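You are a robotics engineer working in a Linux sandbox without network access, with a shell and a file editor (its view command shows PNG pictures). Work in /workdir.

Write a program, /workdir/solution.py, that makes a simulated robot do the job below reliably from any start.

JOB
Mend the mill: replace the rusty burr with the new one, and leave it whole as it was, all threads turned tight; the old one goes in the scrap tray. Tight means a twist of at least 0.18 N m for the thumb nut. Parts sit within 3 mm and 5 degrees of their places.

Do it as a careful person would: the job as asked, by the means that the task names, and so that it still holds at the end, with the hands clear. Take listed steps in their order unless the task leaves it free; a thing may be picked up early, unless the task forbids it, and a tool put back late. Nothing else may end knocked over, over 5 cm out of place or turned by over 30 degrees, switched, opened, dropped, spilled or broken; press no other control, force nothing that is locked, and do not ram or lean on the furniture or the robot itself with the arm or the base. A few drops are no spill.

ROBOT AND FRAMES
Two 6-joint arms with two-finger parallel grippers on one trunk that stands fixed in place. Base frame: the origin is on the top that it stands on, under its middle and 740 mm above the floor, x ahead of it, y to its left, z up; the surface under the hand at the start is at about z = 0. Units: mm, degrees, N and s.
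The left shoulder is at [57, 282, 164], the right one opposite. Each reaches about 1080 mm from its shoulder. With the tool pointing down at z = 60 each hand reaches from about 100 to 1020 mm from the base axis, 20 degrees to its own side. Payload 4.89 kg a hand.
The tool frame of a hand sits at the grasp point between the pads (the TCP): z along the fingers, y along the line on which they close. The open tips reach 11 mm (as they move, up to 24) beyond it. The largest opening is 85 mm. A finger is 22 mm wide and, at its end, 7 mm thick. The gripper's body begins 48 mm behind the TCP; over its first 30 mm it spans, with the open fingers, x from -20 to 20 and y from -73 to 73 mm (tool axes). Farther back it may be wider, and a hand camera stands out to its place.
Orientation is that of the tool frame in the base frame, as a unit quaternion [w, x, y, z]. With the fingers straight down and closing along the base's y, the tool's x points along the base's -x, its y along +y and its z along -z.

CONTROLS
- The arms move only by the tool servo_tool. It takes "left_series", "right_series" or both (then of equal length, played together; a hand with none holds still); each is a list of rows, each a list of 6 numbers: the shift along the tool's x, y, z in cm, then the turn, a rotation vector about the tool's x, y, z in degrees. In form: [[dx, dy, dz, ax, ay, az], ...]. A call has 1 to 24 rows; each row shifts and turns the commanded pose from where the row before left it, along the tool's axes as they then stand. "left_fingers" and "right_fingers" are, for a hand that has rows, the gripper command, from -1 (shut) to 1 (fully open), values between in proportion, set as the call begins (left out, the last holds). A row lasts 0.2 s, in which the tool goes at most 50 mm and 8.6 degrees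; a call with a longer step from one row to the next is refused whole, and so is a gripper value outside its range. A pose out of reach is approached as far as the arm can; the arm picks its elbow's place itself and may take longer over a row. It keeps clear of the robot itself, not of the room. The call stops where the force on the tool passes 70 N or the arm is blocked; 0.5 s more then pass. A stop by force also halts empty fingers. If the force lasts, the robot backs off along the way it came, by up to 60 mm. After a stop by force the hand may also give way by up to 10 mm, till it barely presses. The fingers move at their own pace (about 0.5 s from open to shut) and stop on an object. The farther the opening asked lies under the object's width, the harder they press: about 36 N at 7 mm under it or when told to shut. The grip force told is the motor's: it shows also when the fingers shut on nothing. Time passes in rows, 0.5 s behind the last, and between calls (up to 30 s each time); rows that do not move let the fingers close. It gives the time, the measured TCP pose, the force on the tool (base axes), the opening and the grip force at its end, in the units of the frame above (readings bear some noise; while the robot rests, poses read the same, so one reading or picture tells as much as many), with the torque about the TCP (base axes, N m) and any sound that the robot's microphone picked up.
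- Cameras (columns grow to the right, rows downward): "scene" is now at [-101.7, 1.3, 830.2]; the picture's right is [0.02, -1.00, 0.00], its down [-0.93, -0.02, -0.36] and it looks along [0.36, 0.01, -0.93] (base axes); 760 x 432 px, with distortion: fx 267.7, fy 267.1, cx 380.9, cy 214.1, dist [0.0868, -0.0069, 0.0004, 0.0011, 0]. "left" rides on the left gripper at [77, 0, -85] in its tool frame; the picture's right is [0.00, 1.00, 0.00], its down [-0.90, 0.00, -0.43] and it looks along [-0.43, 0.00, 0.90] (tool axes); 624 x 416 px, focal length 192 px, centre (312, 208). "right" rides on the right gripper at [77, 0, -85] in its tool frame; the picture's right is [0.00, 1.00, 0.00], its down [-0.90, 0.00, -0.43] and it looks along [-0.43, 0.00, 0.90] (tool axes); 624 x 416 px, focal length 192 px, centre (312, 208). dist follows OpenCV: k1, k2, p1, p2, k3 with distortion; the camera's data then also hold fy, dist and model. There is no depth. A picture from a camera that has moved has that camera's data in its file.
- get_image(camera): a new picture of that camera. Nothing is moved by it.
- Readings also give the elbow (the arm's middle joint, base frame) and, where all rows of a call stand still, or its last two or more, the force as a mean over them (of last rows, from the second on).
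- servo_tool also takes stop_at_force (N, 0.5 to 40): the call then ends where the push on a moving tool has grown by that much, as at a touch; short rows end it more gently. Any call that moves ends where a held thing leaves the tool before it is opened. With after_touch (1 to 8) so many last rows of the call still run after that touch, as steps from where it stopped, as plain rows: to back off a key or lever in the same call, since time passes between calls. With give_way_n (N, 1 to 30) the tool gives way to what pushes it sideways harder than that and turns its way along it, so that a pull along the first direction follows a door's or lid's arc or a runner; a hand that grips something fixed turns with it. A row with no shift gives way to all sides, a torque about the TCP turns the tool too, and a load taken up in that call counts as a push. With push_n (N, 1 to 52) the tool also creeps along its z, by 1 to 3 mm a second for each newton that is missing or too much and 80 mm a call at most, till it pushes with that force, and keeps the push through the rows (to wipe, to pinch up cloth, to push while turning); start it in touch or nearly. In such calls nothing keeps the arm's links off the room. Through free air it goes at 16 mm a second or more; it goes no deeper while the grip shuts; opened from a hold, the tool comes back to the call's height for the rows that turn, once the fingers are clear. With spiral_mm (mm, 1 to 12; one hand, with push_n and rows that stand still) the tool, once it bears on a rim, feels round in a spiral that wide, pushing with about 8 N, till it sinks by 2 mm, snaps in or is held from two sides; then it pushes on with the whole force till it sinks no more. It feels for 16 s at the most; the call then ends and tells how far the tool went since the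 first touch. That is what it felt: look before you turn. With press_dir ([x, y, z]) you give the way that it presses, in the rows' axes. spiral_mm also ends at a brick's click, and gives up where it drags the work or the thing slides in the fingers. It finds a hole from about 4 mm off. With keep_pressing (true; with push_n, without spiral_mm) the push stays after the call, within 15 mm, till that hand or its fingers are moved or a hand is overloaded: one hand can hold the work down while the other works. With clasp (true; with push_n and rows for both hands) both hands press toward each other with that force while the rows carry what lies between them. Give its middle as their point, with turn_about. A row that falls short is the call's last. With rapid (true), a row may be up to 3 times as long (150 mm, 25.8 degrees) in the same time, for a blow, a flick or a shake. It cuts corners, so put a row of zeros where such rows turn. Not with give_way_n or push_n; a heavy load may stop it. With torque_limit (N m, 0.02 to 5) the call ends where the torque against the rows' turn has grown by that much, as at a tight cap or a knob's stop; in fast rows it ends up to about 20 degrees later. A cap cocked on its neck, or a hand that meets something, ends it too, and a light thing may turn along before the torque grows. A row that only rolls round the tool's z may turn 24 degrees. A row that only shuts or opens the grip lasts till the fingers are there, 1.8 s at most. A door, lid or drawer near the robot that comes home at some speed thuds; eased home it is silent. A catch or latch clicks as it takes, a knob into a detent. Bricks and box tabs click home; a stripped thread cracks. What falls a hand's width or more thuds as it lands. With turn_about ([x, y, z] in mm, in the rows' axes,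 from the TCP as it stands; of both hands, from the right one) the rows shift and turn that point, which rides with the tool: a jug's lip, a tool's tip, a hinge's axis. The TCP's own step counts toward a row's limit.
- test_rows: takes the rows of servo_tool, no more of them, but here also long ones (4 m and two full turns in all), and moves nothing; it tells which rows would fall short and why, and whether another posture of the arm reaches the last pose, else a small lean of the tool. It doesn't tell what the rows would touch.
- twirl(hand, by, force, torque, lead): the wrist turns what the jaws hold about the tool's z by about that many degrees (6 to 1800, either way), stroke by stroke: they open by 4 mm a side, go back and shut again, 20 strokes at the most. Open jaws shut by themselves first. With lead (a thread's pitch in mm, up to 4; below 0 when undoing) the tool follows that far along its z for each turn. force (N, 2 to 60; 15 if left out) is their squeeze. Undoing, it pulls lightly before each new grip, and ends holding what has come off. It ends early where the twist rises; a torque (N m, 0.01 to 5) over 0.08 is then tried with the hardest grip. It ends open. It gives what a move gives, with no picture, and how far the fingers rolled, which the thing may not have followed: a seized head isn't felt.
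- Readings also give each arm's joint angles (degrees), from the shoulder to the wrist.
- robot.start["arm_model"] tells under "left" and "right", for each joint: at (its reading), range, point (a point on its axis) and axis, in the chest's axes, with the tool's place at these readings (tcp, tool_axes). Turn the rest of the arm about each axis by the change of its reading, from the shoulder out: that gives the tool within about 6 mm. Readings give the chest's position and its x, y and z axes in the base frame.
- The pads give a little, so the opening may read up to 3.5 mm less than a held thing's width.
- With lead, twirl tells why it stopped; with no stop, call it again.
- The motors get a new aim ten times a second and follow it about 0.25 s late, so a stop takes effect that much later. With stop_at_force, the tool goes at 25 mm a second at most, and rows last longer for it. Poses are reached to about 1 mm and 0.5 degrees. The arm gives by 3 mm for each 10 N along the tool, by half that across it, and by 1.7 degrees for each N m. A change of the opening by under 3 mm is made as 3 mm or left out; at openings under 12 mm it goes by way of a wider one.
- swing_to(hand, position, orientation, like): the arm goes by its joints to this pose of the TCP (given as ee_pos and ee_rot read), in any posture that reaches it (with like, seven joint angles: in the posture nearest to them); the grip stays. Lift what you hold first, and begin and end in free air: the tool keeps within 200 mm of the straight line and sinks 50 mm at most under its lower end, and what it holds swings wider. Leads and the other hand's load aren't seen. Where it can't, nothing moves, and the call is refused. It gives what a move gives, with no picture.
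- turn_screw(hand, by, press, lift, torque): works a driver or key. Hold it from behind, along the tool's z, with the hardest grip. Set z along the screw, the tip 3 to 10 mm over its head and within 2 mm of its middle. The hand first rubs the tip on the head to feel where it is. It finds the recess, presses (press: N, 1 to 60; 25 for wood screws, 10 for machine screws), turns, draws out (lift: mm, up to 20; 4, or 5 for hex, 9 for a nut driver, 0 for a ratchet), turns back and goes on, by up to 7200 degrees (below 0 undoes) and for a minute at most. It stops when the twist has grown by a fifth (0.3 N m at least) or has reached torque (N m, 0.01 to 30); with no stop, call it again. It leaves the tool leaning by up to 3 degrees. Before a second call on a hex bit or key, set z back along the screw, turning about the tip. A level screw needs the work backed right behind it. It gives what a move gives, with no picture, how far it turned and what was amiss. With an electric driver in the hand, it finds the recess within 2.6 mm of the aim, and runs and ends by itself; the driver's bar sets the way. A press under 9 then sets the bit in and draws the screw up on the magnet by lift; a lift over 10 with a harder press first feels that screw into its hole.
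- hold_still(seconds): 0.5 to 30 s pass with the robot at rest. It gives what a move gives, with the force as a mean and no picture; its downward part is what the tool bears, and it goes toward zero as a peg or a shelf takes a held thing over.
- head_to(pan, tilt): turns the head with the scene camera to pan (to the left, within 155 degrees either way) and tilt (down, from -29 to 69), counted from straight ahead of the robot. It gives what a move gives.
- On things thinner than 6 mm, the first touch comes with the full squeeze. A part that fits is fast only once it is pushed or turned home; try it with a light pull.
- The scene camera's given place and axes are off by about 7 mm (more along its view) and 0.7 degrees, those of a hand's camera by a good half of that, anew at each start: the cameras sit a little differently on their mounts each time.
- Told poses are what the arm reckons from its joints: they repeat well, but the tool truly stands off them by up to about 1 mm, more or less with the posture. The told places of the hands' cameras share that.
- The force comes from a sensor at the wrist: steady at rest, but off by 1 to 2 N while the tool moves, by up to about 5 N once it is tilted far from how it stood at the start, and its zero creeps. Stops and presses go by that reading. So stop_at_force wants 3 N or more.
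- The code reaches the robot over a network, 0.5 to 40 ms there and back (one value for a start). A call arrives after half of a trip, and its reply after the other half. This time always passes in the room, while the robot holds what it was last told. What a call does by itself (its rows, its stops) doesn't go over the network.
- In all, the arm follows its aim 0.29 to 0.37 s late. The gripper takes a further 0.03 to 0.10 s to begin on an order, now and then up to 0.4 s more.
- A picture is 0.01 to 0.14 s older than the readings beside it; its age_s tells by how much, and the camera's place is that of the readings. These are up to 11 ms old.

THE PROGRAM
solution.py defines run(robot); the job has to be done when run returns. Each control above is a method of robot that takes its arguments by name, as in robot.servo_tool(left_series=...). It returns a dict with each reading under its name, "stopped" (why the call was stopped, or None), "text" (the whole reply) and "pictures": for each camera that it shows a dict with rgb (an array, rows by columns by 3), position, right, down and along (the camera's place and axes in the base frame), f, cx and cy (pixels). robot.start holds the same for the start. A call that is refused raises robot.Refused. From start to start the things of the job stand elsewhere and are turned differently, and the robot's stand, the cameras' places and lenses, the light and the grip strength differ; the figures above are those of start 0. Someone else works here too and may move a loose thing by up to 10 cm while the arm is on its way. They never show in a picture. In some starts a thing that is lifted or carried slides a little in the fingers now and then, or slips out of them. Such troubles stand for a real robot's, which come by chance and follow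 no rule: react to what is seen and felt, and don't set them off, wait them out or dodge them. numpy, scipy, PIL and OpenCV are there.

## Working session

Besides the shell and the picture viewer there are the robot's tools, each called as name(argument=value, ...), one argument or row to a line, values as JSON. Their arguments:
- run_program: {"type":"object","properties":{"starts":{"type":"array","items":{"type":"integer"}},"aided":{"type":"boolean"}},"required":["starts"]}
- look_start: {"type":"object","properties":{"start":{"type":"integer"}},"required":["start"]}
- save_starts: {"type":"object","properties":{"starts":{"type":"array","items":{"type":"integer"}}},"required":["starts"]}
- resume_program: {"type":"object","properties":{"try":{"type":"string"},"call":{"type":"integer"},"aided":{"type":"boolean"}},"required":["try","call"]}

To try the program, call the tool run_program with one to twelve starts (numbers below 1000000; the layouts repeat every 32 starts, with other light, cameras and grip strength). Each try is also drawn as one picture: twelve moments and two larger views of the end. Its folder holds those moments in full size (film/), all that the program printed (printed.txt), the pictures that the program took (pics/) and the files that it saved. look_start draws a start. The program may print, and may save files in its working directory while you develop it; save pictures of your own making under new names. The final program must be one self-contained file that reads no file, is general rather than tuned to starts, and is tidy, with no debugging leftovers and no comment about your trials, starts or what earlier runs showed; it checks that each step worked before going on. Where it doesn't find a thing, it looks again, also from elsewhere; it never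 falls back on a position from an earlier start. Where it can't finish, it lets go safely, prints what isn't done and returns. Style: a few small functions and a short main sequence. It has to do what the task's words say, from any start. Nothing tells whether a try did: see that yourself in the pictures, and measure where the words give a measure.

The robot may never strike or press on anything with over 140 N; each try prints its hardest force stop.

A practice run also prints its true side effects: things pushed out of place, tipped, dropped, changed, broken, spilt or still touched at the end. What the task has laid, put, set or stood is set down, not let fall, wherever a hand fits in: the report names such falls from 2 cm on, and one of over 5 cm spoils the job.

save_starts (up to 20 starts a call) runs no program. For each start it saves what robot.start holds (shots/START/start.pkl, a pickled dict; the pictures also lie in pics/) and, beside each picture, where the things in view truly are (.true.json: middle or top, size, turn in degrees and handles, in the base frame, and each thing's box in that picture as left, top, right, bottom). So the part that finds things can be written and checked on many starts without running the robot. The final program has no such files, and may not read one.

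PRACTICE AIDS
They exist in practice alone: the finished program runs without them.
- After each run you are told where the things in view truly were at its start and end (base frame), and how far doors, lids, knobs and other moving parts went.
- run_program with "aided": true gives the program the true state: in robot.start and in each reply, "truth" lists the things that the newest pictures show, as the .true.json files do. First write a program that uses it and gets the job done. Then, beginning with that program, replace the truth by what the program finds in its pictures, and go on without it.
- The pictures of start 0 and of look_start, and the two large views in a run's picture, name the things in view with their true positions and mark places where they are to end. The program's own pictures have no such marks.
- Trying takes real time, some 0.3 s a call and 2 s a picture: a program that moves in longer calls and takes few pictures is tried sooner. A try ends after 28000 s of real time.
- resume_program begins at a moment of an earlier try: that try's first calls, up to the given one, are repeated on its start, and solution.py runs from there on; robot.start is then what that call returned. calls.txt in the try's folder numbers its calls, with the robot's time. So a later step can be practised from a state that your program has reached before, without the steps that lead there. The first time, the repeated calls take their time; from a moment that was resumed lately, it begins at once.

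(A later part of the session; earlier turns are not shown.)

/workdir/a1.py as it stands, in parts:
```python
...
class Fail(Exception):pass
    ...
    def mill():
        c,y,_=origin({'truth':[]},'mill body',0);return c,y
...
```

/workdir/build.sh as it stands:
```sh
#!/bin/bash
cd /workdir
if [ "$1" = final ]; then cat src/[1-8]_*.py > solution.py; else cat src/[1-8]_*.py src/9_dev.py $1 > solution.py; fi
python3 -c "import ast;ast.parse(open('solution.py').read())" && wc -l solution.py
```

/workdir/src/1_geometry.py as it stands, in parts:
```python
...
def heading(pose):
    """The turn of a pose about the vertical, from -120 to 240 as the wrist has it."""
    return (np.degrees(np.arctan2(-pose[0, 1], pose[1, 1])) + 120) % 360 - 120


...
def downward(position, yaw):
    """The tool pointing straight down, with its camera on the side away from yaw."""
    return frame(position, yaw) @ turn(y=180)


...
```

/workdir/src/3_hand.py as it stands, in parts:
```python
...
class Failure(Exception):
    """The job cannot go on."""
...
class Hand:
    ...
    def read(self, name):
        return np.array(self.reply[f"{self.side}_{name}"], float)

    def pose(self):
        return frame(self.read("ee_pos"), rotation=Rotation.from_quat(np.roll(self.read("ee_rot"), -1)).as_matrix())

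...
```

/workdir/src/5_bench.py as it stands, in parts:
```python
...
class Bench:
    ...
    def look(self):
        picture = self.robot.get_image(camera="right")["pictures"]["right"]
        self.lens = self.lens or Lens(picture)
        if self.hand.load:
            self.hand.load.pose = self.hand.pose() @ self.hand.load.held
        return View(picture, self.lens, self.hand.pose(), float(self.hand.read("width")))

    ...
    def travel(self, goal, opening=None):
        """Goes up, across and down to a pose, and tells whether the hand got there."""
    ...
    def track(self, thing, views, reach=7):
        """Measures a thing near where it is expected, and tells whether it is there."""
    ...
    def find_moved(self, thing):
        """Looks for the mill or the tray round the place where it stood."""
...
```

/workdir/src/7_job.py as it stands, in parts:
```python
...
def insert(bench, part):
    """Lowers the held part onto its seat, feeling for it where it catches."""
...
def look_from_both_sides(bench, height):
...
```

```bash
cd /workdir && cat src/6_handling.py src/7_job.py src/9_dev.py
```

```text
# ---------------------------------------------------------------- picking up and setting down

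def leaning(tools):
    return np.degrees(np.arccos(np.clip(-tools[..., 2, 2], -1, 1)))


def wrist_can(tools):
    """Which tool poses lean little enough and keep the wrist's last joint off its ends."""
    outward = tools[:, :2, 3] - ARM_BASE
    plane = np.degrees(np.arctan2(outward[:, 1], outward[:, 0]) - np.arcsin(134 / np.maximum(norm(outward, axis=1), 135)))
    return (leaning(tools) < 58) & (np.abs(plane - [heading(tool) for tool in tools]) < 160)


def fitting_grasps(part):
    """Tool poses, in the part's frame, with which it can be fitted to the mill."""
    return np.array([downward((0, 0, part.grip_height), 180 + yaw) for yaw in part.yaws])


def righting_grasps(part):
    """Slanted grasps at a part's waist, each with the way up in which the part can then be set down."""
    level = np.degrees(np.arctan2(part.pose[2, 1], part.pose[2, 0])) if part.period == 0 else 0
    tip, found = finger_reach(part.width), []
    for yaw in part.flips:
        for slant in (0, 20, -20, 35, -35, 45, -45, 55, -55, 125, -125, 135, -135, 145, -145):
            axes = turn(z=level + yaw) @ turn(y=180 + slant)
            rest = on_table(part, turn(y=-90 * np.sign(slant) * (abs(slant) > 90)) @ turn(z=-level - yaw))
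            for bite in (12, 8, 5, 2.5):
                for shift in (0, 4, -4):
                    grasp = frame(part.waist) @ axes @ frame((shift, 0, bite - tip))
                    found.append((grasp, rest, 0.2 * abs(slant) - 2 * bite + abs(shift) + 30 * (abs(slant) > 90)))
    return [np.array(column) for column in zip(*found)]


def grasp_crowding(bench, part, tools):
    """How much the hand is hemmed in on its way to each grasp and while the fingers close."""
    ways = [(tools @ frame((0, 0, -25)), part.opening), (tools, part.opening), (tools, part.width)]
    fingers = placed_balls(inv(part.pose) @ tools, finger_balls(part.opening))
    fouling = np.maximum(1 + fingers[..., 3] - part.shape.distance(fingers[..., :3]), 0).sum(-1)
    return 10 * fouling + 10 * sum(bench.crowding(hand_balls(*way), 2, part) for way in ways)


def plan_grasp(bench, part):
    """The best grasp in the part's frame, and the way up to set it down in if it can't be fitted with that."""
    grasps = fitting_grasps(part)
    if part.mounted:
        return min(grasps, key=lambda grasp: abs(heading(part.pose @ grasp) - heading(bench.mill.pose) - 180)), None
    tools = part.pose @ grasps
    costs = grasp_crowding(bench, part, tools) + [0.03 * abs(heading(tool) - 70) for tool in tools]
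    if part.period > 90:
        costs += [0.3 * abs((yaw + 90) % 180 - 90) for yaw in part.yaws]
    choices = [(cost, grasp, None) for cost, grasp, can in zip(costs, grasps, wrist_can(tools)) if can]
    if min([cost for cost, _, _ in choices], default=np.inf) > 40 or not bench.hand.reaches(tools[costs.argmin()]):
        grasps, rests, costs = righting_grasps(part)
        can = wrist_can(part.pose @ grasps)
        grasps, rests, costs = grasps[can], rests[can], costs[can]
        down = hand_balls(rests @ grasps, part.width)
        costs += 90 + grasp_crowding(bench, part, part.pose @ grasps) + 200 * np.maximum(0.5 + down[..., 3] - down[..., 2], 0).sum(-1)
        choices += zip(costs + 0.3 * np.maximum(leaning(part.pose @ grasps) - 45, 0), grasps, rests)
    refused = []
    for cost, grasp, rest in sorted(choices, key=lambda choice: choice[0]):
        if cost < 900 and not any(np.allclose(grasp[:3, :3], other) for other in refused):
            if bench.hand.reaches(part.pose @ grasp):
                return grasp, rest
            refused.append(grasp[:3, :3])
    raise Failure(f"the {part.name} lies where the hand cannot grip it")


def approach(bench, part):
    """Brings the open hand over the part, until a look from there shows it where it was expected."""
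    for _ in range(6):
        grasp, rest = plan_grasp(bench, part)
        expected = part.pose
        if not bench.travel(expected @ grasp @ frame((0, 0, -60 if part.mounted else -45)), part.opening):
            raise Mishap(f"the hand did not get to the {part.name}")
        if bench.hand.read("width") < part.opening - 3:
            bench.hand.grip(part.opening)
        view = bench.look()
        if part.mounted and not bench.track(bench.mill, [view]):
            bench.find_moved(bench.mill)
        elif not bench.track(part, [view]):
            bench.find_loose(part)
        elif np.abs(offset(expected, part.pose)).max() < 3:
            return grasp, rest
    raise Mishap(f"the {part.name} did not stay in place")


def take(bench, part, grasp):
    hand, goal = bench.hand, part.pose @ grasp
    hand.move(goal @ frame((0, 0, -38)))
    hand.move(goal, step=5, stop_at_force=8)
    if norm(offset(hand.pose(), goal)[:3]) > 4:
        raise Mishap(f"the fingers met something on their way to the {part.name}")
    if abs(hand.grip(0) - part.width) > 3.5:
        raise Mishap(f"the fingers missed the {part.name}")
    closing = hand.pose()[:3, 1]
    part.pose = frame(closing * (closing @ (hand.pose() - goal)[:3, 3])) @ part.pose
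    if tilt(part.pose) < 5:
        bench.track(part, [bench.look()], 2)
    part.held = inv(hand.pose()) @ part.pose


def lift_off(bench, part):
    """Lifts the gripped part straight up, clear of what it sat on."""
    hand, threaded = bench.hand, norm(part.pose[:2, 3] - bench.mill.pose[:2, 3]) < 20
    hand.load, part.mounted = part, False
    if hand.move(lifted(hand.aim, max(170 - part.pose[2, 3], 15) if threaded else 15), step=5, stop_at_force=20):
        raise Mishap(f"the {part.name} is caught")


def release(bench, part):
    hand = bench.hand
    part.pose, hand.load = hand.pose() @ part.held, None
    hand.grip(part.opening)
    hand.move(hand.aim @ frame((0, 0, -45)), step=15)


def back_off(bench):
    """Puts down what is held, lets go, and draws the hand away."""
    hand, part = bench.hand, bench.hand.load
    if part:
        hand.load = None
        hand.move(lifted(hand.aim, -(hand.pose() @ part.held)[2, 3]), step=5, stop_at_force=5)
        release(bench, part)
    elif hand.aim[2, 3] < 200:
        if hand.read("width") > 5:
            hand.grip(min(hand.read("width") + 8, 85))
        hand.move(hand.aim @ frame((0, 0, -45)), step=15)


def plan_spot(bench, part, rest):
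    """A pose on the table, near by and with room round it, in which to set the held part down."""
    hand, here = bench.hand, bench.hand.aim[:2, 3]
    places = np.mgrid[105:410:15, -270:440:15, 10:11].reshape(3, -1).T
    places = places[np.minimum(norm(places[:, :2] - ARM_BASE, axis=1), norm(places[:, :2] - ARM_BASE * [1, -1], axis=1)) > 285]
    places = places[bench.crowding(np.c_[places, np.full(len(places), 6)][:, None], 20, part) == 0]
    tool = rest @ inv(part.held)
    tool = frame((*-(tool @ part.held)[:2, 3], 0)) @ tool
    yaws = range(-60, 181, 30)
    tools = np.array([frame((x, y, 0), yaw - heading(tool)) @ tool for x, y, _ in places for yaw in yaws])
    costs = np.array([0.2 * norm(tool[:2, 3] - here) + 0.05 * abs(heading(tool) - heading(hand.aim)) for tool in tools])
    costs += np.concatenate([bench.crowding(bench.moving_balls(some, part.opening), 28, part)
                             for some in np.array_split(tools, 8)])
    for index in np.argsort(costs)[:60]:
        if hand.reaches(tools[index]):
            return tools[index] @ part.held
    raise Failure(f"there is no room for the {part.name}")


def set_down(bench, part, target):
    """Sets the held part down gently at a pose, and checks that it stays there."""
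    hand, goal = bench.hand, target @ inv(part.held)
    if not bench.travel(lifted(goal, 18)):
        raise Mishap(f"the hand did not get to the place for the {part.name}")
    if not hand.move(lifted(goal, -5), step=4, stop_at_force=5):
        raise Mishap(f"the {part.name} did not touch down")
    release(bench, part)
    part.pose = at_height(part.pose, target[2, 3])
    if not bench.track(part, [bench.look()]):
        raise Mishap(f"the {part.name} did not stay where it was put")


def park(bench, part):
    set_down(bench, part, plan_spot(bench, part, np.eye(4)))


def fetch(bench, part):
    """Picks the part up so that it can be fitted, setting it upright first if it has to."""
    for _ in range(5):
        grasp, rest = approach(bench, part)
        take(bench, part, grasp)
        if part in bench.nuts and min(norm((bench.mill.pose @ nut.seat - part.pose)[:3, 3]) for nut in bench.nuts) < 12:
            unscrew(bench, part)
        lift_off(bench, part)
        if rest is None:
            return
        set_down(bench, part, plan_spot(bench, part, rest))
    raise Mishap(f"the {part.name} is not upright")


def bring(bench, part, finish):
    """Fetches a part and finishes with it, and begins again after a mishap."""
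    for _ in range(6):
        try:
            fetch(bench, part)
            return finish(bench, part)
        except Mishap as mishap:
            print(f"Trying again: {mishap}.")
            back_off(bench)
            if not part.mounted:
                bench.find_loose(part)
    raise Failure(f"the {part.name} could not be handled")


# ---------------------------------------------------------------- the job

STROKE = -80, 205
TIGHT = 0.27


def make_room(robot, hand):
    """Takes both hands away from the far side of the table, and raises the idle one."""
    idle = Hand(robot, "left")
    x, y, z = hand.aim[:3, 3]
    hand.move(downward((min(x, 290), y, max(z, 300)), 0))
    hand.move(STATIONS[1])
    x, y, z = idle.aim[:3, 3]
    idle.move(downward((min(x, 300), y, max(z, 400)), 0))
    idle.move(downward((230, 235, 620), 0))


def survey(bench):
    """Finds all things, and the error of the camera's mount."""
    hand, mill, views = bench.hand, bench.mill, []
    make_room(bench.robot, hand)
    for station in STATIONS[:2]:
        hand.move(station)
        views.append(bench.look())
    bench.find_stack([(bench.hopper, 100), (mill, 0)], views)
    rough = nearest_alike(bench.hopper.pose, frame(yaw=-90), 180)
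    close, apparent = [], []
    for yaw, height in ((20, 240), (120, 215), (200, 240), (heading(rough) + 180, 215)):
        hand.move(downward((*rough[:2, 3], height), yaw))
        close.append(bench.look())
        starts = sweep(HOPPER, [spun(rough, angle) for angle in range(-12, 13, 3)], close[-1:], [], 20, 1.5)
        apparent.append(at_height(best_fit(HOPPER, starts[:2], close[-1:])[1], 0))
    mill.pose = calibrate(bench.lens, [(BODY, np.eye(4)), (HOPPER, bench.hopper.seat), (CRANK, frame((0, 0, 147.4)) @ turn(y=3))]
                          + [(NUT, nut.seat) for nut in bench.nuts], close, apparent)
    mill.pose = nearest_alike(mill.pose, frame(yaw=-90), 180)
    for part in (bench.hopper, bench.rusty, *bench.nuts):
        part.pose, part.mounted = mill.pose @ part.seat, True
    turned = [mill.pose @ bench.crank.seat @ turn(z=angle) @ turn(y=3) for angle in range(0, 360, 3)]
    score, pose = best_fit(CRANK, sweep(CRANK, turned, close, bench.others(), 2, 1)[:2], close, bench.others())
    if score < SURE or not bench.track(bench.hopper, close):
        raise Failure("the mill does not look as expected")
    bench.crank.seat = bench.crank.seat @ turn(z=heading(pose) - heading(mill.pose))
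    bench.crank.pose, bench.shaft.pose = pose, at_height(mill.pose @ bench.crank.seat, 0)
    bench.crank.mounted = bench.shaft.mounted = True
    bench.find_stack([(bench.block, 0), (bench.new, 20)], views + close)
    bench.find_stack([(bench.tray, 0)], views + close)
    bench.space.carve(views + close, bench.others())


def unscrew(bench, nut):
    """Turns the gripped nut off its stud, until a light pull lifts it."""
    hand, (low, high) = bench.hand, STROKE
    centre, height = nut.pose[:2, 3], nut.pose[2, 3]
    for _ in range(14):
        hand.grip(36)
        hand.play(roll(low - heading(hand.aim)) + rise(min(height, 110) + nut.grip_height - hand.aim[2, 3]))
        if abs(hand.grip(0) - nut.width) > 3.5:
            raise Mishap("the fingers missed the thumb nut")
        before, height = hand.read("mean force")[2], height + (high - low) / 360
        hand.play(roll(high - low))
        if height > 110.1:
            hand.play(rise(4) + STILL * 3)
            if hand.read("mean force")[2] - before > -4:
                nut.pose = frame((*centre, 110 + 4))
                nut.held = inv(hand.pose()) @ frame((*hand.pose()[:2, 3], 110 + 4), heading(hand.aim) + 180)
                return
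    raise Failure("a thumb nut does not come off")


def screw_on(bench, nut):
    """Turns the nut down its stud until the twist rises, and then tight."""
    hand, (low, high) = bench.hand, STROKE
    hand.load, height = None, 110
    for _ in range(11):
        hand.grip(36)
        hand.play(roll(high - heading(hand.aim)) + rise(max(height, 104) + nut.grip_height - hand.aim[2, 3]))
        if abs(hand.grip(0) - nut.width) > 3.5:
            raise Mishap("the thumb nut is not on its stud")
        height -= (high - low) / 360
        if hand.play(roll(low - high), torque_limit=0.1):
            break
    hand.grip(36)
    hand.play(roll(150 - heading(hand.aim)) + rise(104 + nut.grip_height - hand.aim[2, 3]) + STILL)
    slack = hand.read("moment")[2]
    hand.grip(0)
    for _ in range(50):
        hand.play(roll(-4) + STILL)
        if hand.read("moment")[2] - slack > TIGHT:
            return
    raise Mishap("the thumb nut does not get tight")


def measure_hold(bench, part, view):
    """The pose of the part in the hand, where it may have slid down or turned since it was gripped."""
    expected, others = view.tool @ part.held, bench.others(part)
    turns = (0, -4, 4, -8, 8) if part.period > 90 else (0,)
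    starts = [lifted(spun(expected, angle), -slide) for slide in (0, 2, 4, 7, 10) for angle in turns]
    starts.sort(key=lambda start: -match(part.shape, start, [view], others))
    score, pose = best_fit(part.shape, starts[:4], [view], others, HELD)
    return inv(view.tool) @ pose if score > 0.25 else part.held


def seat_pose(bench, part):
    """Where the part has to go, turned the way that suits the hand best."""
    seat = bench.mill.pose @ part.seat
    if part is bench.crank:
        seat[:2, 3] = bench.shaft.pose[:2, 3]
    return nearest_alike(seat, downward((0, 0, 0), heading(bench.mill.pose) + 180) @ part.held, part.period)


def hover(bench, part, height):
    """Holds the part over its seat, and gives the tool pose that seats it, going by a new picture."""
    hand = bench.hand
    for _ in range(4):
        expected = seat_pose(bench, part) @ inv(part.held)
        if norm(offset(hand.aim, expected)[:2]) > 8:
            bench.travel(lifted(expected, height))
        elif hand.move(lifted(expected, height), step=5, stop_at_force=part.force):
            return expected
        view = bench.look()
        if not bench.track(bench.mill, [view], 4):
            bench.find_moved(bench.mill)
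            continue
        part.held = measure_hold(bench, part, view)
        goal = seat_pose(bench, part) @ inv(part.held)
        if np.abs(offset(hand.pose(), goal)[[0, 1, 5]]).max() < 2.5:
            return goal
        hand.move(at_height(goal, hand.aim[2, 3]))
    raise Mishap(f"the {part.name} cannot be lined up")


def insert(bench, part):
    """Lowers the held part onto its seat, feeling for it where it catches."""
    hand, extra = bench.hand, 6 if part in bench.nuts else 0
    if norm(part.seat[:2, 3]) < 20 and part.seat[2, 3] + part.entry < 166:
        hand.move(at_height(hover(bench, part, 172 - part.seat[2, 3]), hand.aim[2, 3]))
    for _ in range(3):
        goal = lifted(hover(bench, part, part.entry + extra + 4), extra)
        hand.move(at_height(goal, hand.aim[2, 3]))
        hand.move(at_height(hand.aim, goal[2, 3] - 6), step=4, stop_at_force=part.force)
        if hand.pose()[2, 3] - goal[2, 3] > 2:
            hand.play(STILL * 2, push_n=part.force + 2, spiral_mm=3)
        if hand.pose()[2, 3] - goal[2, 3] < 2:
            return
        hand.move(at_height(hand.aim, goal[2, 3] + part.entry + 4), step=10)
    park(bench, part)
    raise Mishap(f"the {part.name} did not go home")


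def check_seated(bench, part):
    """Checks by sight that the part sits at its place on the mill."""
    part.pose, part.mounted = nearest_alike(bench.mill.pose @ part.seat, part.pose, part.period), True
    views = [bench.look()]
    seen = bench.track(bench.mill, views, 4) and bench.track(part, views, 4)
    error = offset(nearest_alike(bench.mill.pose @ part.seat, part.pose, part.period), part.pose)
    if not seen or norm(error[:2]) > 2.5 or abs(error[5]) > 3.5:
        part.mounted = False
        raise Mishap(f"the {part.name} does not sit right")


def fit_part(bench, part):
    insert(bench, part)
    if part in bench.nuts:
        screw_on(bench, part)
    release(bench, part)
    check_seated(bench, part)


def look_from_both_sides(bench, height):
    views = []
    for side in (-70, 70):
        yaw = np.clip(heading(bench.mill.pose) + 180 + side, -60, 190)
        bench.travel(downward((*bench.mill.pose[:2, 3], height), yaw), 64)
        views.append(bench.look())
    if not bench.track(bench.mill, views):
        bench.find_moved(bench.mill)
        return look_from_both_sides(bench, height)
    return views


def align_shaft(bench):
    """Turns the shaft by its flats so that the crank will point the way it did."""
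    hand, shaft = bench.hand, bench.shaft
    for _ in range(4):
        views, others = look_from_both_sides(bench, 195), bench.others(shaft)
        wanted = at_height(bench.mill.pose @ bench.crank.seat, 0)
        starts = sweep(SHAFT, [spun(wanted, angle) for angle in range(-30, 30, 6)], views, others, 3, 0.5)
        shaft.pose = nearest_alike(best_fit(SHAFT, starts[:4], views, others)[1], wanted, 60)
        error = offset(shaft.pose, wanted)[5]
        if abs(error) < 2:
            return
        flats = nearest_alike(shaft.pose, frame(yaw=-100), 60) @ downward((0, 0, 177), 180)
        bench.travel(lifted(flats, 18), 24)
        if not hand.move(flats, step=5, stop_at_force=8):
            hand.grip(0)
            hand.move(spun(flats, error))
            hand.grip(24)
        hand.move(lifted(hand.aim, 18))


def fit_crank(bench, crank):
    """Seats the crank. It has play on the shaft: let go level it drops askew, so it is leant onto the shaft first."""
    hand = bench.hand
    insert(bench, crank)
    for _ in range(6):
        goal = bench.mill.pose @ crank.seat @ frame((1.2, 0, 0)) @ turn(y=2.2) @ inv(crank.held)
        hand.move(lifted(goal, 2), step=5)
        hand.move(lifted(goal, -1.3), step=1)
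        release(bench, crank)
        views, seat = look_from_both_sides(bench, 210), bench.mill.pose @ crank.seat
        starts = [seat @ turn(z=yaw) @ turn(y=droop) for yaw in (-3, 0, 3) for droop in (2, 4.5)]
        score, crank.pose = best_fit(CRANK, starts, views, bench.others(crank), (2, 2, 0.1, 5, 5, 5))
        error = offset(seat, crank.pose)
        if score < 0.4 or norm(error[:2]) > 3 or tilt(crank.pose) > 7:
            raise Mishap("the crank does not sit right")
        crank.mounted = True
        if norm(error[3:]) < 4:
            return
        take(bench, crank, approach(bench, crank)[0])
        hand.move(lifted(hand.aim, -1.5), step=1)
        hand.move(spun(hand.aim, -error[5]))
    raise Failure("the crank hangs askew")


def discard(bench, burr):
    """Sets the burr down in the middle of the scrap tray."""
    tray = bench.tray
    for _ in range(3):
        target = nearest_alike(lifted(tray.pose, 4), downward((0, 0, 0), 150) @ burr.held, 90)
        bench.travel(lifted(target @ inv(burr.held), 80))
        expected = tray.pose
        if not bench.track(tray, [bench.look()]):
            bench.find_moved(tray)
        elif norm(offset(expected, tray.pose)[:2]) < 6:
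            return set_down(bench, burr, target)
    raise Mishap("the scrap tray did not stay in place")


def run(robot):
    bench = Bench(robot)
    steps = [("finding the things", survey),
             ("taking off the crank", bring, bench.crank, park),
             *[("taking off a thumb nut", bring, nut, park) for nut in bench.nuts],
             ("taking off the hopper", bring, bench.hopper, park),
             ("putting the rusty burr in the scrap tray", bring, bench.rusty, discard),
             ("fitting the new burr", bring, bench.new, fit_part),
             ("fitting the hopper", bring, bench.hopper, fit_part),
             *[("tightening a thumb nut", bring, nut, fit_part) for nut in bench.nuts],
             ("turning the shaft back", align_shaft),
             ("fitting the crank", bring, bench.crank, fit_crank)]
    try:
        while steps:
            _, action, *arguments = steps[0]
            action(bench, *arguments)
            steps.pop(0)
        print("The mill is mended.")
    except (Failure, Mishap, robot.Refused) as trouble:
        print(f"Stopped: {trouble}. Not done: {', '.join(step[0] for step in steps)}.")
        back_off(bench)
    bench.hand.move(at_height(bench.hand.aim, 300))


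# ---- development logging
import pickle, time, traceback, sys
LOG = []
def _caller():
    f = sys._getframe(2); names = []
    while f and len(names) < 3:
        if not f.f_code.co_name.startswith(('_', '<')): names.append(f.f_code.co_name)
        f = f.f_back
    return '<'.join(names)
class Spy:
    def __init__(s, robot): s.r = robot; s.start = robot.start; s.Refused = robot.Refused; s.t = 0; s.n = 0
    def get_image(s, **k):
        r = s.r.get_image(**k); s.n += 1
        LOG.append(dict(tag='pic', n=s.n, who=_caller(), t=s.t, pic={a: b for a, b in r['pictures']['right'].items() if a != 'rgb'}, truth=r.get('truth'),
                        p=BENCH[0].hand.pose()[:3, 3], R=BENCH[0].hand.pose()[:3, :3], w=float(BENCH[0].hand.read('width')),
                        things=[(t.name, None if t.pose is None else t.pose.copy()) for t in BENCH[0].things], corr=BENCH[0].lens and BENCH[0].lens.correction))
        return r
    def test_rows(s, **k):
        r = s.r.test_rows(**k); s.n += 1
        if 'every row' not in r['text']: LOG.append(dict(tag='test', n=s.n, t=s.t, text=r['text']))
        return r
    def servo_tool(s, **k):
        r = s.r.servo_tool(**k); s.n += 1; s.t = r['t']
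        ex = [l for l in r['text'].split('\n') if not l.startswith(('t:', 'left_', 'right_', 'chest', 'head pan', 'right joints', 'left joints'))]
        P = frame(r['right_ee_pos'], rotation=Rotation.from_quat(np.roll(r['right_ee_rot'], -1)).as_matrix())
        LOG.append(dict(tag='move', n=s.n, who=_caller(), t=r['t'], p=P[:3, 3], yaw=heading(P), lean=float(leaning(P)), F=r['right_force'], M=r['right_moment'], w=r['right_width'], ex=ex,
                        opt={a: b for a, b in k.items() if 'series' not in a}))
        return r
BENCH = []
_init, _best_fit, _run, _print = Bench.__init__, best_fit, run, print
def _bench_init(s, robot): _init(s, robot); BENCH[:] = [s]
Bench.__init__ = _bench_init
def best_fit(shape, poses, views, others=(), errors=FLAT):
    out = _best_fit(shape, poses, views, others, errors)
    name = [t.name for t in BENCH[0].things if t.shape is shape][0]
    LOG.append(dict(tag='fit', who=_caller(), name=name, score=out[0], pose=out[1], start=poses[0], t=BENCH[0].robot.t, n=BENCH[0].robot.n))
    return out
def print(*a):
    _print('[%.0f s, call %d]' % (BENCH[0].robot.t, BENCH[0].robot.n), *a); LOG.append(dict(tag='say', t=BENCH[0].robot.t, n=BENCH[0].robot.n, text=' '.join(map(str, a))))
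def run(robot):
    try: _run(Spy(robot))
    except Exception: _print(traceback.format_exc()[-900:])
    finally: pickle.dump(LOG, open('log.pkl', 'wb'))
```

```bash
cd /workdir && python3 - <<'E'
import re
s=open('src/7_job.py').read()
s=s.replace("""    insert(bench, crank)
    for _ in range(6):
        goal""","""    insert(bench, crank)
    for limit in (3.4, 3.4, 3.4, 3.4, 3.7, 4, 4.5):
        goal""")
s=s.replace("""        if norm(error[3:]) < 4:
            return""","""        if norm(error[3:]) < limit:
            return""")
s=s.replace('''def look_from_both_sides(bench, height):
    views = []
    for side in (-70, 70):
        yaw = np.clip(heading(bench.mill.pose) + 180 + side, -60, 190)
        bench.travel(downward((*bench.mill.pose[:2, 3], height), yaw), 64)
        views.append(bench.look())
    if not bench.track(bench.mill, views):
        bench.find_moved(bench.mill)
        return look_from_both_sides(bench, height)
    return views
''','''def look_from_both_sides(bench, height):
    for _ in range(3):
        views = []
        for side in (-70, 70):
            yaw = np.clip(heading(bench.mill.pose) + 180 + side, -60, 190)
            bench.travel(downward((*bench.mill.pose[:2, 3], height), yaw), 64)
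            views.append(bench.look())
        if bench.track(bench.mill, views):
            return views
        bench.find_moved(bench.mill)
    raise Failure("the mill does not stay in place")
''')
open('src/7_job.py','w').write(s)
E
./build.sh; cat show.py tr.py; ls runs | tail -5
```

```text
1279 solution.py
import pickle,sys,numpy as np
exec(open('/workdir/src/1_geometry.py').read())
np.set_printoptions(suppress=True,precision=1,linewidth=200)
L=pickle.load(open(sys.argv[1]+'/log.pkl','rb'));a,b=float(sys.argv[2]),float(sys.argv[3]);kinds=sys.argv[4] if len(sys.argv)>4 else 'move fit say test pic'
k=0
for e in L:
    k+=e['tag']=='pic'
    if not a<=e['t']<=b or e['tag'] not in kinds:continue
    if e['tag']=='move':print(e['n'],'%.1f'%e['t'],e['who'].replace('move<','').replace('play<','')[:26],e['p'],'y%.0f l%.0f'%(e['yaw'],e['lean']),'F',np.array(e['F']),'M%.2f w%.1f'%(e['M'][2],e['w']),*[x.replace('(right hand)','')[:110].split('; the commanded')[0] for x in e['ex']])
    elif e['tag']=='fit':print(e['n'],'   fit',e['who'].replace('best_fit<','')[:24],e['name'],'%.2f'%e['score'],e['pose'][:3,3],'y%.1f t%.0f'%(heading(e['pose']),tilt(e['pose'])),'d',offset(e['start'],e['pose'])[[0,1,2,5]])
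    elif e['tag']=='pic':print(e['n'],'  pic',k)
    else:print(e['n'],e['tag'],e['text'][:170])
import pickle,sys
L=pickle.load(open(sys.argv[1]+'/log.pkl','rb'));names=sys.argv[2].split(',');last=None
for e in L:
    if e['tag']=='pic' and e['truth']:
        s=[(t['name'][-6:],[int(v) for v in t['centre']],int(t['yaw']),t['tilt']) for t in e['truth'] if 'centre' in t and any(n in t['name'] for n in names)]
        if s!=last and s:print(e['n'],'%.0f'%e['t'],e['who'][:24],*s)
        last=s
019_start9
020_start0
020_start3
021_start0
022_start0
```

run_program(
  starts=[0,1,2,3,4,5,6,7,8,9,10,11],
  aided=true,
)

```text
start 0: the program ran to its end; ended at 735 s after 395 calls; force stops 0; side effects: none; picture: runs/023_start0/film.png
truly, at the start (base frame, mm): mill body middle [190.0, 32.0, 58.0], turned -86.0 degrees; new burr middle [260.0, -162.0, 31.0], turned -71.0 degrees; cone shaft middle [190.0, 31.0, 113.0], turned -86.0 degrees; red hopper middle [190.0, 32.0, 121.0], turned -86.0 degrees; mill crank middle [192.0, -7.0, 164.0], turned -86.0 degrees; thumb nut middle [185.0, 97.0, 114.0], turned -86.0 degrees; thumb nut middle [194.0, -34.0, 114.0], turned -86.0 degrees; rusty burr middle [190.0, 32.0, 89.0], turned -86.0 degrees; scrap tray top [214.0, 309.0, 4.0], turned -82.0 degrees; leaflet middle [431.0, 154.0, 133.0], turned -89.0 degrees; scrap tray middle [214.0, 309.0, 14.0], turned -82.0 degrees
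truly, at the end (base frame, mm): mill body middle [188.0, 32.0, 58.0], turned -86.0 degrees; new burr middle [188.0, 32.0, 89.0], turned -86.0 degrees; cone shaft middle [188.0, 31.0, 113.0], turned -85.0 degrees; red hopper middle [188.0, 31.0, 121.0], turned -86.0 degrees; mill crank middle [191.0, -7.0, 163.0], turned -85.0 degrees; thumb nut middle [183.0, 97.0, 114.0], turned 142.0 degrees; thumb nut middle [193.0, -34.0, 114.0], turned -119.0 degrees; rusty burr middle [213.0, 310.0, 15.0], turned 7.0 degrees; scrap tray top [214.0, 309.0, 4.0], turned -82.0 degrees; leaflet middle [431.0, 154.0, 133.0], turned -89.0 degrees; maple block middle [259.0, -162.0, 10.0], turned -71.0 degrees; scrap tray middle [214.0, 309.0, 14.0], turned -82.0 degrees
[731 s, call 394] The mill is mended.

start 1: the program ran to its end; ended at 766 s after 411 calls; force stops 0; side effects: none; picture: runs/023_start1/film.png
truly, at the start (base frame, mm): mill body middle [120.0, 52.0, 58.0], turned -91.0 degrees; new burr middle [262.0, -221.0, 31.0], turned -94.0 degrees; cone shaft middle [120.0, 51.0, 113.0], turned -91.0 degrees; red hopper middle [120.0, 52.0, 121.0], turned -91.0 degrees; mill crank middle [119.0, 13.0, 164.0], turned -91.0 degrees; thumb nut middle [121.0, 118.0, 114.0], turned -91.0 degrees; thumb nut middle [119.0, -14.0, 114.0], turned -91.0 degrees; rusty burr middle [120.0, 52.0, 89.0], turned -91.0 degrees; scrap tray top [247.0, 276.0, 4.0], turned -105.0 degrees; teal lunch box middle [600.0, 40.0, 609.0], turned -90.0 degrees; bamboo tray middle [600.0, 360.0, 585.0], turned 0.0 degrees; grey drying tray middle [600.0, -280.0, 589.0], turned 0.0 degrees; leaflet middle [507.0, 80.0, 133.0], turned -85.0 degrees; lunch box lid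 middle [600.0, -365.0, 598.0], turned 0.0 degrees; scrap tray middle [247.0, 276.0, 14.0], turned -105.0 degrees
truly, at the end (base frame, mm): mill body middle [120.0, 51.0, 58.0], turned -91.0 degrees; new burr middle [120.0, 51.0, 89.0], turned -91.0 degrees; cone shaft middle [120.0, 51.0, 113.0], turned -91.0 degrees; red hopper middle [120.0, 51.0, 121.0], turned -91.0 degrees; mill crank middle [120.0, 12.0, 164.0], turned -91.0 degrees; thumb nut middle [121.0, 117.0, 114.0], turned -35.0 degrees; thumb nut middle [119.0, -15.0, 114.0], turned 4.0 degrees; rusty burr middle [246.0, 276.0, 15.0], turned -14.0 degrees; scrap tray top [247.0, 276.0, 4.0], turned -105.0 degrees; scrap tray middle [247.0, 276.0, 14.0], turned -105.0 degrees; bamboo tray middle [600.0, 360.0, 585.0], turned 0.0 degrees; teal lunch box middle [600.0, 40.0, 609.0], turned -90.0 degrees; maple block middle [262.0, -221.0, 10.0], turned -94.0 degrees; leaflet middle [507.0, 80.0, 133.0], turned -85.0 degrees
[762 s, call 410] The mill is mended.

start 2: the program ran to its end; ended at 740 s after 395 calls; force stops 0; side effects: none; picture: runs/023_start2/film.png
truly, at the start (base frame, mm): mill body middle [237.0, 72.0, 58.0], turned -81.0 degrees; new burr middle [257.0, -125.0, 31.0], turned -105.0 degrees; cone shaft middle [237.0, 72.0, 113.0], turned -81.0 degrees; red hopper middle [237.0, 72.0, 121.0], turned -81.0 degrees; mill crank middle [243.0, 33.0, 164.0], turned -81.0 degrees; thumb nut middle [227.0, 137.0, 114.0], turned -81.0 degrees; thumb nut middle [247.0, 7.0, 114.0], turned -81.0 degrees; rusty burr middle [237.0, 72.0, 89.0], turned -81.0 degrees; scrap tray top [219.0, 310.0, 4.0], turned -87.0 degrees; leaflet middle [477.0, 166.0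, 133.0], turned -103.0 degrees; scrap tray middle [219.0, 310.0, 14.0], turned -87.0 degrees; maple block middle [257.0, -125.0, 10.0], turned -105.0 degrees
truly, at the end (base frame, mm): mill body middle [236.0, 72.0, 58.0], turned -81.0 degrees; new burr middle [235.0, 72.0, 89.0], turned -81.0 degrees; cone shaft middle [236.0, 72.0, 113.0], turned -83.0 degrees; red hopper middle [236.0, 72.0, 121.0], turned -81.0 degrees; mill crank middle [242.0, 34.0, 164.0], turned -81.0 degrees; thumb nut middle [225.0, 137.0, 114.0], turned 36.0 degrees; thumb nut middle [246.0, 7.0, 114.0], turned 32.0 degrees; rusty burr middle [219.0, 311.0, 15.0], turned 3.0 degrees; scrap tray top [219.0, 310.0, 4.0], turned -87.0 degrees; leaflet middle [477.0, 166.0, 133.0], turned -103.0 degrees; maple block middle [257.0, -125.0, 10.0], turned -105.0 degrees; scrap tray middle [219.0, 310.0, 14.0], turned -87.0 degrees
[736 s, call 394] The mill is mended.

start 3: the program ran to its end; ended at 739 s after 393 calls; force stops 0; side effects: none; picture: runs/023_start3/film.png
truly, at the start (base frame, mm): mill body middle [210.0, 70.0, 58.0], turned -139.0 degrees; new burr middle [255.0, -170.0, 31.0], turned -67.0 degrees; cone shaft middle [210.0, 70.0, 113.0], turned -139.0 degrees; red hopper middle [210.0, 70.0, 121.0], turned -139.0 degrees; mill crank middle [180.0, 45.0, 164.0], turned -139.0 degrees; thumb nut middle [260.0, 113.0, 114.0], turned -139.0 degrees; thumb nut middle [160.0, 27.0, 114.0], turned -139.0 degrees; rusty burr middle [210.0, 70.0, 89.0], turned -139.0 degrees; scrap tray top [265.0, 308.0, 4.0], turned -72.0 degrees; scrap tray middle [265.0, 308.0, 14.0], turned -72.0 degrees; leaflet middle [524.0, 202.0, 133.0], turned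 -74.0 degrees
truly, at the end (base frame, mm): mill body middle [210.0, 70.0, 58.0], turned -140.0 degrees; new burr middle [210.0, 70.0, 89.0], turned -140.0 degrees; cone shaft middle [210.0, 70.0, 113.0], turned -139.0 degrees; red hopper middle [211.0, 70.0, 121.0], turned 40.0 degrees; mill crank middle [181.0, 44.0, 163.0], turned -139.0 degrees; thumb nut middle [260.0, 112.0, 114.0], turned -144.0 degrees; thumb nut middle [160.0, 27.0, 114.0], turned -83.0 degrees; rusty burr middle [267.0, 310.0, 15.0], turned 108.0 degrees; scrap tray top [266.0, 308.0, 4.0], turned -72.0 degrees; maple block middle [255.0, -170.0, 10.0], turned -67.0 degrees; scrap tray middle [266.0, 308.0, 14.0], turned -72.0 degrees; leaflet middle [524.0, 202.0, 133.0], turned -74.0 degrees
[734 s, call 392] The mill is mended.

start 4: the program ran to its end; ended at 667 s after 362 calls; force stops 0; side effects: none; picture: runs/023_start4/film.png
truly, at the start (base frame, mm): mill body middle [210.0, 41.0, 58.0], turned -76.0 degrees; new burr middle [232.0, -178.0, 31.0], turned -113.0 degrees; cone shaft middle [210.0, 40.0, 113.0], turned -76.0 degrees; red hopper middle [210.0, 41.0, 121.0], turned -76.0 degrees; mill crank middle [219.0, 3.0, 164.0], turned -76.0 degrees; thumb nut middle [194.0, 105.0, 114.0], turned -76.0 degrees; thumb nut middle [226.0, -23.0, 114.0], turned -76.0 degrees; rusty burr middle [210.0, 41.0, 89.0], turned -76.0 degrees; scrap tray top [259.0, 241.0, 4.0], turned 178.0 degrees; leaflet middle [468.0, 158.0, 133.0], turned -83.0 degrees; scrap tray middle [259.0, 241.0, 14.0], turned 178.0 degrees
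truly, at the end (base frame, mm): mill body middle [209.0, 40.0, 58.0], turned -76.0 degrees; new burr middle [208.0, 40.0, 89.0], turned -76.0 degrees; cone shaft middle [209.0, 40.0, 113.0], turned -76.0 degrees; red hopper middle [209.0, 41.0, 121.0], turned -76.0 degrees; mill crank middle [218.0, 3.0, 164.0], turned -76.0 degrees; thumb nut middle [193.0, 104.0, 114.0], turned -14.0 degrees; thumb nut middle [224.0, -24.0, 114.0], turned 14.0 degrees; rusty burr middle [257.0, 242.0, 15.0], turned -2.0 degrees; scrap tray top [259.0, 241.0, 4.0], turned 178.0 degrees; leaflet middle [468.0, 158.0, 133.0], turned -83.0 degrees; scrap tray middle [259.0, 241.0, 14.0], turned 178.0 degrees; maple block middle [232.0, -178.0, 10.0], turned -112.0 degrees
[663 s, call 361] The mill is mended.

start 5: the program ran to its end; ended at 192 s after 92 calls; force stops 0; side effects: none; picture: runs/023_start5/film.png
truly, at the start (base frame, mm): mill body middle [189.0, 51.0, 58.0], turned -114.0 degrees; new burr middle [215.0, -133.0, 31.0], turned -89.0 degrees; cone shaft middle [189.0, 51.0, 113.0], turned -114.0 degrees; red hopper middle [189.0, 51.0, 121.0], turned -114.0 degrees; mill crank middle [173.0, 15.0, 164.0], turned -114.0 degrees; thumb nut middle [215.0, 111.0, 114.0], turned -114.0 degrees; thumb nut middle [162.0, -9.0, 114.0], turned -114.0 degrees; rusty burr middle [189.0, 51.0, 89.0], turned -114.0 degrees; scrap tray top [214.0, 286.0, 4.0], turned -64.0 degrees; leaflet middle [482.0, 79.0, 133.0], turned -108.0 degrees; scrap tray middle [214.0, 286.0, 14.0], turned -64.0 degrees
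truly, at the end (base frame, mm): mill body middle [189.0, 51.0, 58.0], turned -114.0 degrees; new burr middle [216.0, -133.0, 31.0], turned -90.0 degrees; cone shaft middle [189.0, 51.0, 113.0], turned -114.0 degrees; red hopper middle [189.0, 51.0, 121.0], turned -114.0 degrees; mill crank middle [72.0, -109.0, 18.0], turned -150.0 degrees; thumb nut middle [215.0, 111.0, 114.0], turned -114.0 degrees; thumb nut middle [379.0, -148.0, 13.0], turned 143.0 degrees; rusty burr middle [189.0, 51.0, 89.0], turned -114.0 degrees; scrap tray top [214.0, 286.0, 4.0], turned -64.0 degrees; maple block middle [215.0, -134.0, 10.0], turned -89.0 degrees; leaflet middle [482.0, 79.0, 133.0], turned -108.0 degrees; scrap tray middle [214.0, 286.0, 14.0], turned -64.0 degrees
[159 s, call 75] Trying again: the thumb nut slipped out of the fingers.
[186 s, call 91] Stopped: the thumb nut lies where the hand cannot grip it. Not done: taking off a thumb nut, taking off a thumb nut, taking off the hopper, putting the rusty burr in the scrap tray, fitting the new burr, fitting the hopper, tightening a thumb nut, tightening a thumb nut, turning the shaft back, fitting the crank.

start 6: the program ran to its end; ended at 838 s after 480 calls; force stops 0; side effects: none; picture: runs/023_start6/film.png
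truly, at the start (base frame, mm): mill body middle [202.0, 131.0, 58.0], turned -90.0 degrees; new burr middle [193.0, -76.0, 31.0], turned -92.0 degrees; cone shaft middle [202.0, 131.0, 113.0], turned -90.0 degrees; red hopper middle [202.0, 131.0, 121.0], turned -90.0 degrees; mill crank middle [202.0, 92.0, 164.0], turned -90.0 degrees; thumb nut middle [202.0, 197.0, 114.0], turned -90.0 degrees; thumb nut middle [202.0, 65.0, 114.0], turned -90.0 degrees; rusty burr middle [202.0, 131.0, 89.0], turned -90.0 degrees; scrap tray top [257.0, 336.0, 4.0], turned 85.0 degrees; leaflet middle [444.0, 200.0, 133.0], turned -90.0 degrees; scrap tray middle [257.0, 336.0, 14.0], turned 85.0 degrees
truly, at the end (base frame, mm): mill body middle [202.0, 131.0, 58.0], turned -89.0 degrees; new burr middle [202.0, 131.0, 89.0], turned -89.0 degrees; cone shaft middle [202.0, 131.0, 113.0], turned -89.0 degrees; red hopper middle [202.0, 131.0, 121.0], turned -90.0 degrees; mill crank middle [202.0, 92.0, 163.0], turned -89.0 degrees; thumb nut middle [201.0, 197.0, 114.0], turned -11.0 degrees; thumb nut middle [202.0, 65.0, 114.0], turned 10.0 degrees; rusty burr middle [259.0, 338.0, 15.0], turned -4.0 degrees; scrap tray top [257.0, 336.0, 4.0], turned 85.0 degrees; leaflet middle [444.0, 200.0, 133.0], turned -90.0 degrees; maple block middle [193.0, -76.0, 10.0], turned -92.0 degrees; scrap tray middle [257.0, 336.0, 14.0], turned 85.0 degrees
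[834 s, call 479] The mill is mended.

start 7: the program ran to its end; ended at 1199 s after 584 calls; force stops 0; side effects: none; picture: runs/023_start7/film.png
truly, at the start (base frame, mm): mill body middle [152.0, 44.0, 58.0], turned -104.0 degrees; new burr middle [276.0, -167.0, 31.0], turned -85.0 degrees; cone shaft middle [152.0, 44.0, 113.0], turned -103.0 degrees; red hopper middle [152.0, 44.0, 121.0], turned -104.0 degrees; mill crank middle [143.0, 6.0, 164.0], turned -104.0 degrees; thumb nut middle [167.0, 108.0, 114.0], turned -104.0 degrees; thumb nut middle [137.0, -20.0, 114.0], turned -104.0 degrees; rusty burr middle [152.0, 44.0, 89.0], turned -104.0 degrees; scrap tray top [228.0, 319.0, 4.0], turned -58.0 degrees; leaflet middle [469.0, 111.0, 133.0], turned -97.0 degrees; scrap tray middle [228.0, 319.0, 14.0], turned -58.0 degrees; maple block middle [276.0, -167.0, 10.0], turned -85.0 degrees
truly, at the end (base frame, mm): mill body middle [145.0, 37.0, 58.0], turned -99.0 degrees; new burr middle [145.0, 37.0, 89.0], turned -99.0 degrees; cone shaft middle [145.0, 37.0, 113.0], turned -99.0 degrees; red hopper middle [145.0, 37.0, 121.0], turned -99.0 degrees; mill crank middle [139.0, -1.0, 164.0], turned -99.0 degrees; thumb nut middle [156.0, 102.0, 114.0], turned -151.0 degrees; thumb nut middle [134.0, -28.0, 114.0], turned -16.0 degrees; rusty burr middle [230.0, 321.0, 15.0], turned -58.0 degrees; scrap tray top [228.0, 319.0, 4.0], turned -58.0 degrees; maple block middle [277.0, -167.0, 10.0], turned -85.0 degrees; leaflet middle [469.0, 111.0, 133.0], turned -97.0 degrees; scrap tray middle [228.0, 319.0, 14.0], turned -58.0 degrees
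[520 s, call 271] Trying again: the thumb nut does not sit right.
[710 s, call 364] Trying again: the thumb nut did not go home.
[1014 s, call 513] Trying again: the hand did not get to the crank.
[1195 s, call 583] The mill is mended.

start 8: the program ran to its end; ended at 790 s after 431 calls; force stops 0; side effects: none; picture: runs/023_start8/film.png
truly, at the start (base frame, mm): mill body middle [272.0, 157.0, 58.0], turned -91.0 degrees; new burr middle [202.0, -129.0, 31.0], turned -103.0 degrees; cone shaft middle [272.0, 157.0, 113.0], turned -91.0 degrees; red hopper middle [272.0, 157.0, 121.0], turned -91.0 degrees; mill crank middle [272.0, 118.0, 164.0], turned -91.0 degrees; thumb nut middle [274.0, 223.0, 114.0], turned -91.0 degrees; thumb nut middle [271.0, 91.0, 114.0], turned -91.0 degrees; rusty burr middle [272.0, 157.0, 89.0], turned -91.0 degrees; scrap tray top [274.0, 372.0, 4.0], turned -69.0 degrees; leaflet middle [491.0, 116.0, 133.0], turned -96.0 degrees
truly, at the end (base frame, mm): mill body middle [272.0, 157.0, 58.0], turned -91.0 degrees; new burr middle [272.0, 157.0, 89.0], turned -92.0 degrees; cone shaft middle [272.0, 157.0, 113.0], turned -90.0 degrees; red hopper middle [272.0, 157.0, 121.0], turned -91.0 degrees; mill crank middle [272.0, 117.0, 163.0], turned -90.0 degrees; thumb nut middle [273.0, 223.0, 114.0], turned -139.0 degrees; thumb nut middle [270.0, 91.0, 114.0], turned 2.0 degrees; rusty burr middle [275.0, 375.0, 15.0], turned -68.0 degrees; scrap tray top [274.0, 372.0, 4.0], turned -69.0 degrees; leaflet middle [491.0, 116.0, 133.0], turned -96.0 degrees; scrap tray middle [274.0, 372.0, 14.0], turned -69.0 degrees; maple block middle [202.0, -128.0, 10.0], turned -103.0 degrees
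[786 s, call 430] The mill is mended.

start 9: the program ran to its end; ended at 1545 s after 896 calls; force stops 0; side effects: none; picture: runs/023_start9/film.png
truly, at the start (base frame, mm): mill body middle [182.0, 84.0, 58.0], turned -116.0 degrees; new burr middle [231.0, -142.0, 31.0], turned -100.0 degrees; cone shaft middle [182.0, 84.0, 113.0], turned -116.0 degrees; red hopper middle [182.0, 84.0, 121.0], turned -116.0 degrees; mill crank middle [165.0, 49.0, 164.0], turned -116.0 degrees; thumb nut middle [211.0, 144.0, 114.0], turned -116.0 degrees; thumb nut middle [153.0, 25.0, 114.0], turned -116.0 degrees; rusty burr middle [182.0, 84.0, 89.0], turned -116.0 degrees; scrap tray top [207.0, 295.0, 4.0], turned -112.0 degrees; leaflet middle [446.0, 75.0, 133.0], turned -96.0 degrees; grey drying tray middle [600.0, -230.0, 589.0], turned 0.0 degrees; scrap tray middle [207.0, 295.0, 14.0], turned -112.0 degrees
truly, at the end (base frame, mm): mill body middle [181.0, 85.0, 58.0], turned -116.0 degrees; cone shaft middle [181.0, 85.0, 113.0], turned -116.0 degrees; red hopper middle [181.0, 85.0, 121.0], turned -116.0 degrees; mill crank middle [102.0, -94.0, 18.0], turned -119.0 degrees; thumb nut middle [301.0, 224.0, 10.0], turned -82.0 degrees; thumb nut middle [152.0, 25.0, 114.0], turned -142.0 degrees; rusty burr middle [207.0, 297.0, 15.0], turned -22.0 degrees; scrap tray top [207.0, 295.0, 4.0], turned -112.0 degrees; leaflet middle [446.0, 75.0, 133.0], turned -96.0 degrees; scrap tray middle [207.0, 295.0, 14.0], turned -112.0 degrees
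[635 s, call 356] Trying again: the thumb nut is not upright.
[805 s, call 459] Trying again: the thumb nut is not upright.
[968 s, call 560] Trying again: the thumb nut is not upright.
[1146 s, call 664] Trying again: the thumb nut is not upright.
[1319 s, call 768] Trying again: the thumb nut is not upright.
[1489 s, call 871] Trying again: the thumb nut is not upright.
[1529 s, call 893] Stopped: the thumb nut could not be handled. Not done: tightening a thumb nut, turning the shaft back, fitting the crank.

start 10: the program ran to its end; ended at 116 s after 48 calls; force stops 0; side effects: none; picture: runs/023_start10/film.png
truly, at the start (base frame, mm): mill body middle [184.0, 81.0, 58.0], turned -78.0 degrees; new burr middle [225.0, -129.0, 31.0], turned -115.0 degrees; cone shaft middle [184.0, 80.0, 113.0], turned -78.0 degrees; red hopper middle [184.0, 81.0, 121.0], turned -78.0 degrees; mill crank middle [192.0, 42.0, 164.0], turned -78.0 degrees; thumb nut middle [170.0, 145.0, 114.0], turned -78.0 degrees; thumb nut middle [198.0, 16.0, 114.0], turned -78.0 degrees; rusty burr middle [184.0, 81.0, 89.0], turned -78.0 degrees; scrap tray top [232.0, 285.0, 4.0], turned -83.0 degrees; leaflet middle [435.0, -21.0, 133.0], turned -98.0 degrees; scrap tray middle [232.0, 285.0, 14.0], turned -83.0 degrees
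truly, at the end (base frame, mm): mill body middle [184.0, 81.0, 58.0], turned -78.0 degrees; new burr middle [225.0, -129.0, 31.0], turned -115.0 degrees; cone shaft middle [183.0, 81.0, 113.0], turned -78.0 degrees; red hopper middle [184.0, 81.0, 121.0], turned -78.0 degrees; mill crank middle [124.0, -117.0, 18.0], turned -90.0 degrees; thumb nut middle [170.0, 145.0, 114.0], turned -78.0 degrees; thumb nut middle [198.0, 16.0, 114.0], turned -78.0 degrees; rusty burr middle [184.0, 81.0, 89.0], turned -78.0 degrees; scrap tray top [232.0, 285.0, 4.0], turned -83.0 degrees; maple block middle [225.0, -129.0, 10.0], turned -115.0 degrees; leaflet middle [435.0, -21.0, 133.0], turned -98.0 degrees; hinge pin middle [282.0, -387.0, 21.0], turned -90.0 degrees; pin rest middle [285.0, -415.0, 11.0], turned -90.0 degrees; hinge pin middle [282.0, -443.0, 21.0], turned -90.0 degrees; red knob middle [197.0, -460.0, 18.0], turned 90.0 degrees
[66 s, call 28] Trying again: the crank slipped out of the fingers.
[98 s, call 45] Stopped: the crank lies where the hand cannot grip it. Not done: taking off the crank, taking off a thumb nut, taking off a thumb nut, taking off the hopper, putting the rusty burr in the scrap tray, fitting the new burr, fitting the hopper, tightening a thumb nut, tightening a thumb nut, turning the shaft back, fitting the crank.

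start 11: the program ran to its end; ended at 1506 s after 746 calls; force stops 0; side effects: none; picture: runs/023_start11/film.png
truly, at the start (base frame, mm): mill body middle [170.0, 30.0, 58.0], turned -108.0 degrees; new burr middle [141.0, -170.0, 31.0], turned -110.0 degrees; cone shaft middle [170.0, 30.0, 113.0], turned -108.0 degrees; red hopper middle [170.0, 30.0, 121.0], turned -108.0 degrees; mill crank middle [158.0, -7.0, 164.0], turned -108.0 degrees; thumb nut middle [191.0, 93.0, 114.0], turned -108.0 degrees; thumb nut middle [149.0, -33.0, 114.0], turned -108.0 degrees; rusty burr middle [170.0, 30.0, 89.0], turned -108.0 degrees; scrap tray top [169.0, 251.0, 4.0], turned -89.0 degrees; press lever middle [375.0, -541.0, 19.0], turned -90.0 degrees; leaflet middle [440.0, 85.0, 133.0], turned -79.0 degrees; hinge pin middle [232.0, -437.0, 21.0], turned -90.0 degrees; pin rest middle [235.0, -465.0, 11.0], turned -90.0 degrees; hinge pin middle [232.0, -493.0, 21.0], turned -90.0 degrees; scrap tray middle [169.0, 251.0, 14.0], turned -89.0 degrees; grey drying tray middle [550.0, -280.0, 589.0], turned 0.0 degrees
truly, at the end (base frame, mm): mill body middle [171.0, 29.0, 58.0], turned -108.0 degrees; new burr middle [170.0, 30.0, 89.0], turned -108.0 degrees; cone shaft middle [171.0, 29.0, 113.0], turned -107.0 degrees; red hopper middle [170.0, 30.0, 121.0], turned -107.0 degrees; mill crank middle [159.0, -8.0, 163.0], turned -107.0 degrees; thumb nut middle [191.0, 92.0, 114.0], turned 77.0 degrees; thumb nut middle [151.0, -33.0, 114.0], turned -25.0 degrees; rusty burr middle [165.0, 252.0, 15.0], turned 2.0 degrees; scrap tray top [169.0, 251.0, 4.0], turned -89.0 degrees; leaflet middle [440.0, 85.0, 133.0], turned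 -79.0 degrees; maple block middle [141.0, -170.0, 10.0], turned -110.0 degrees; scrap tray middle [169.0, 251.0, 14.0], turned -89.0 degrees
[257 s, call 125] Trying again: the thumb nut slipped out of the fingers.
[344 s, call 176] Trying again: the thumb nut slipped out of the fingers.
[401 s, call 203] Trying again: the fingers met something on their way to the thumb nut.
[606 s, call 323] Trying again: the new burr does not sit right.
[1220 s, call 597] Trying again: the crank slipped out of the fingers.
[1502 s, call 745] The mill is mended.
```

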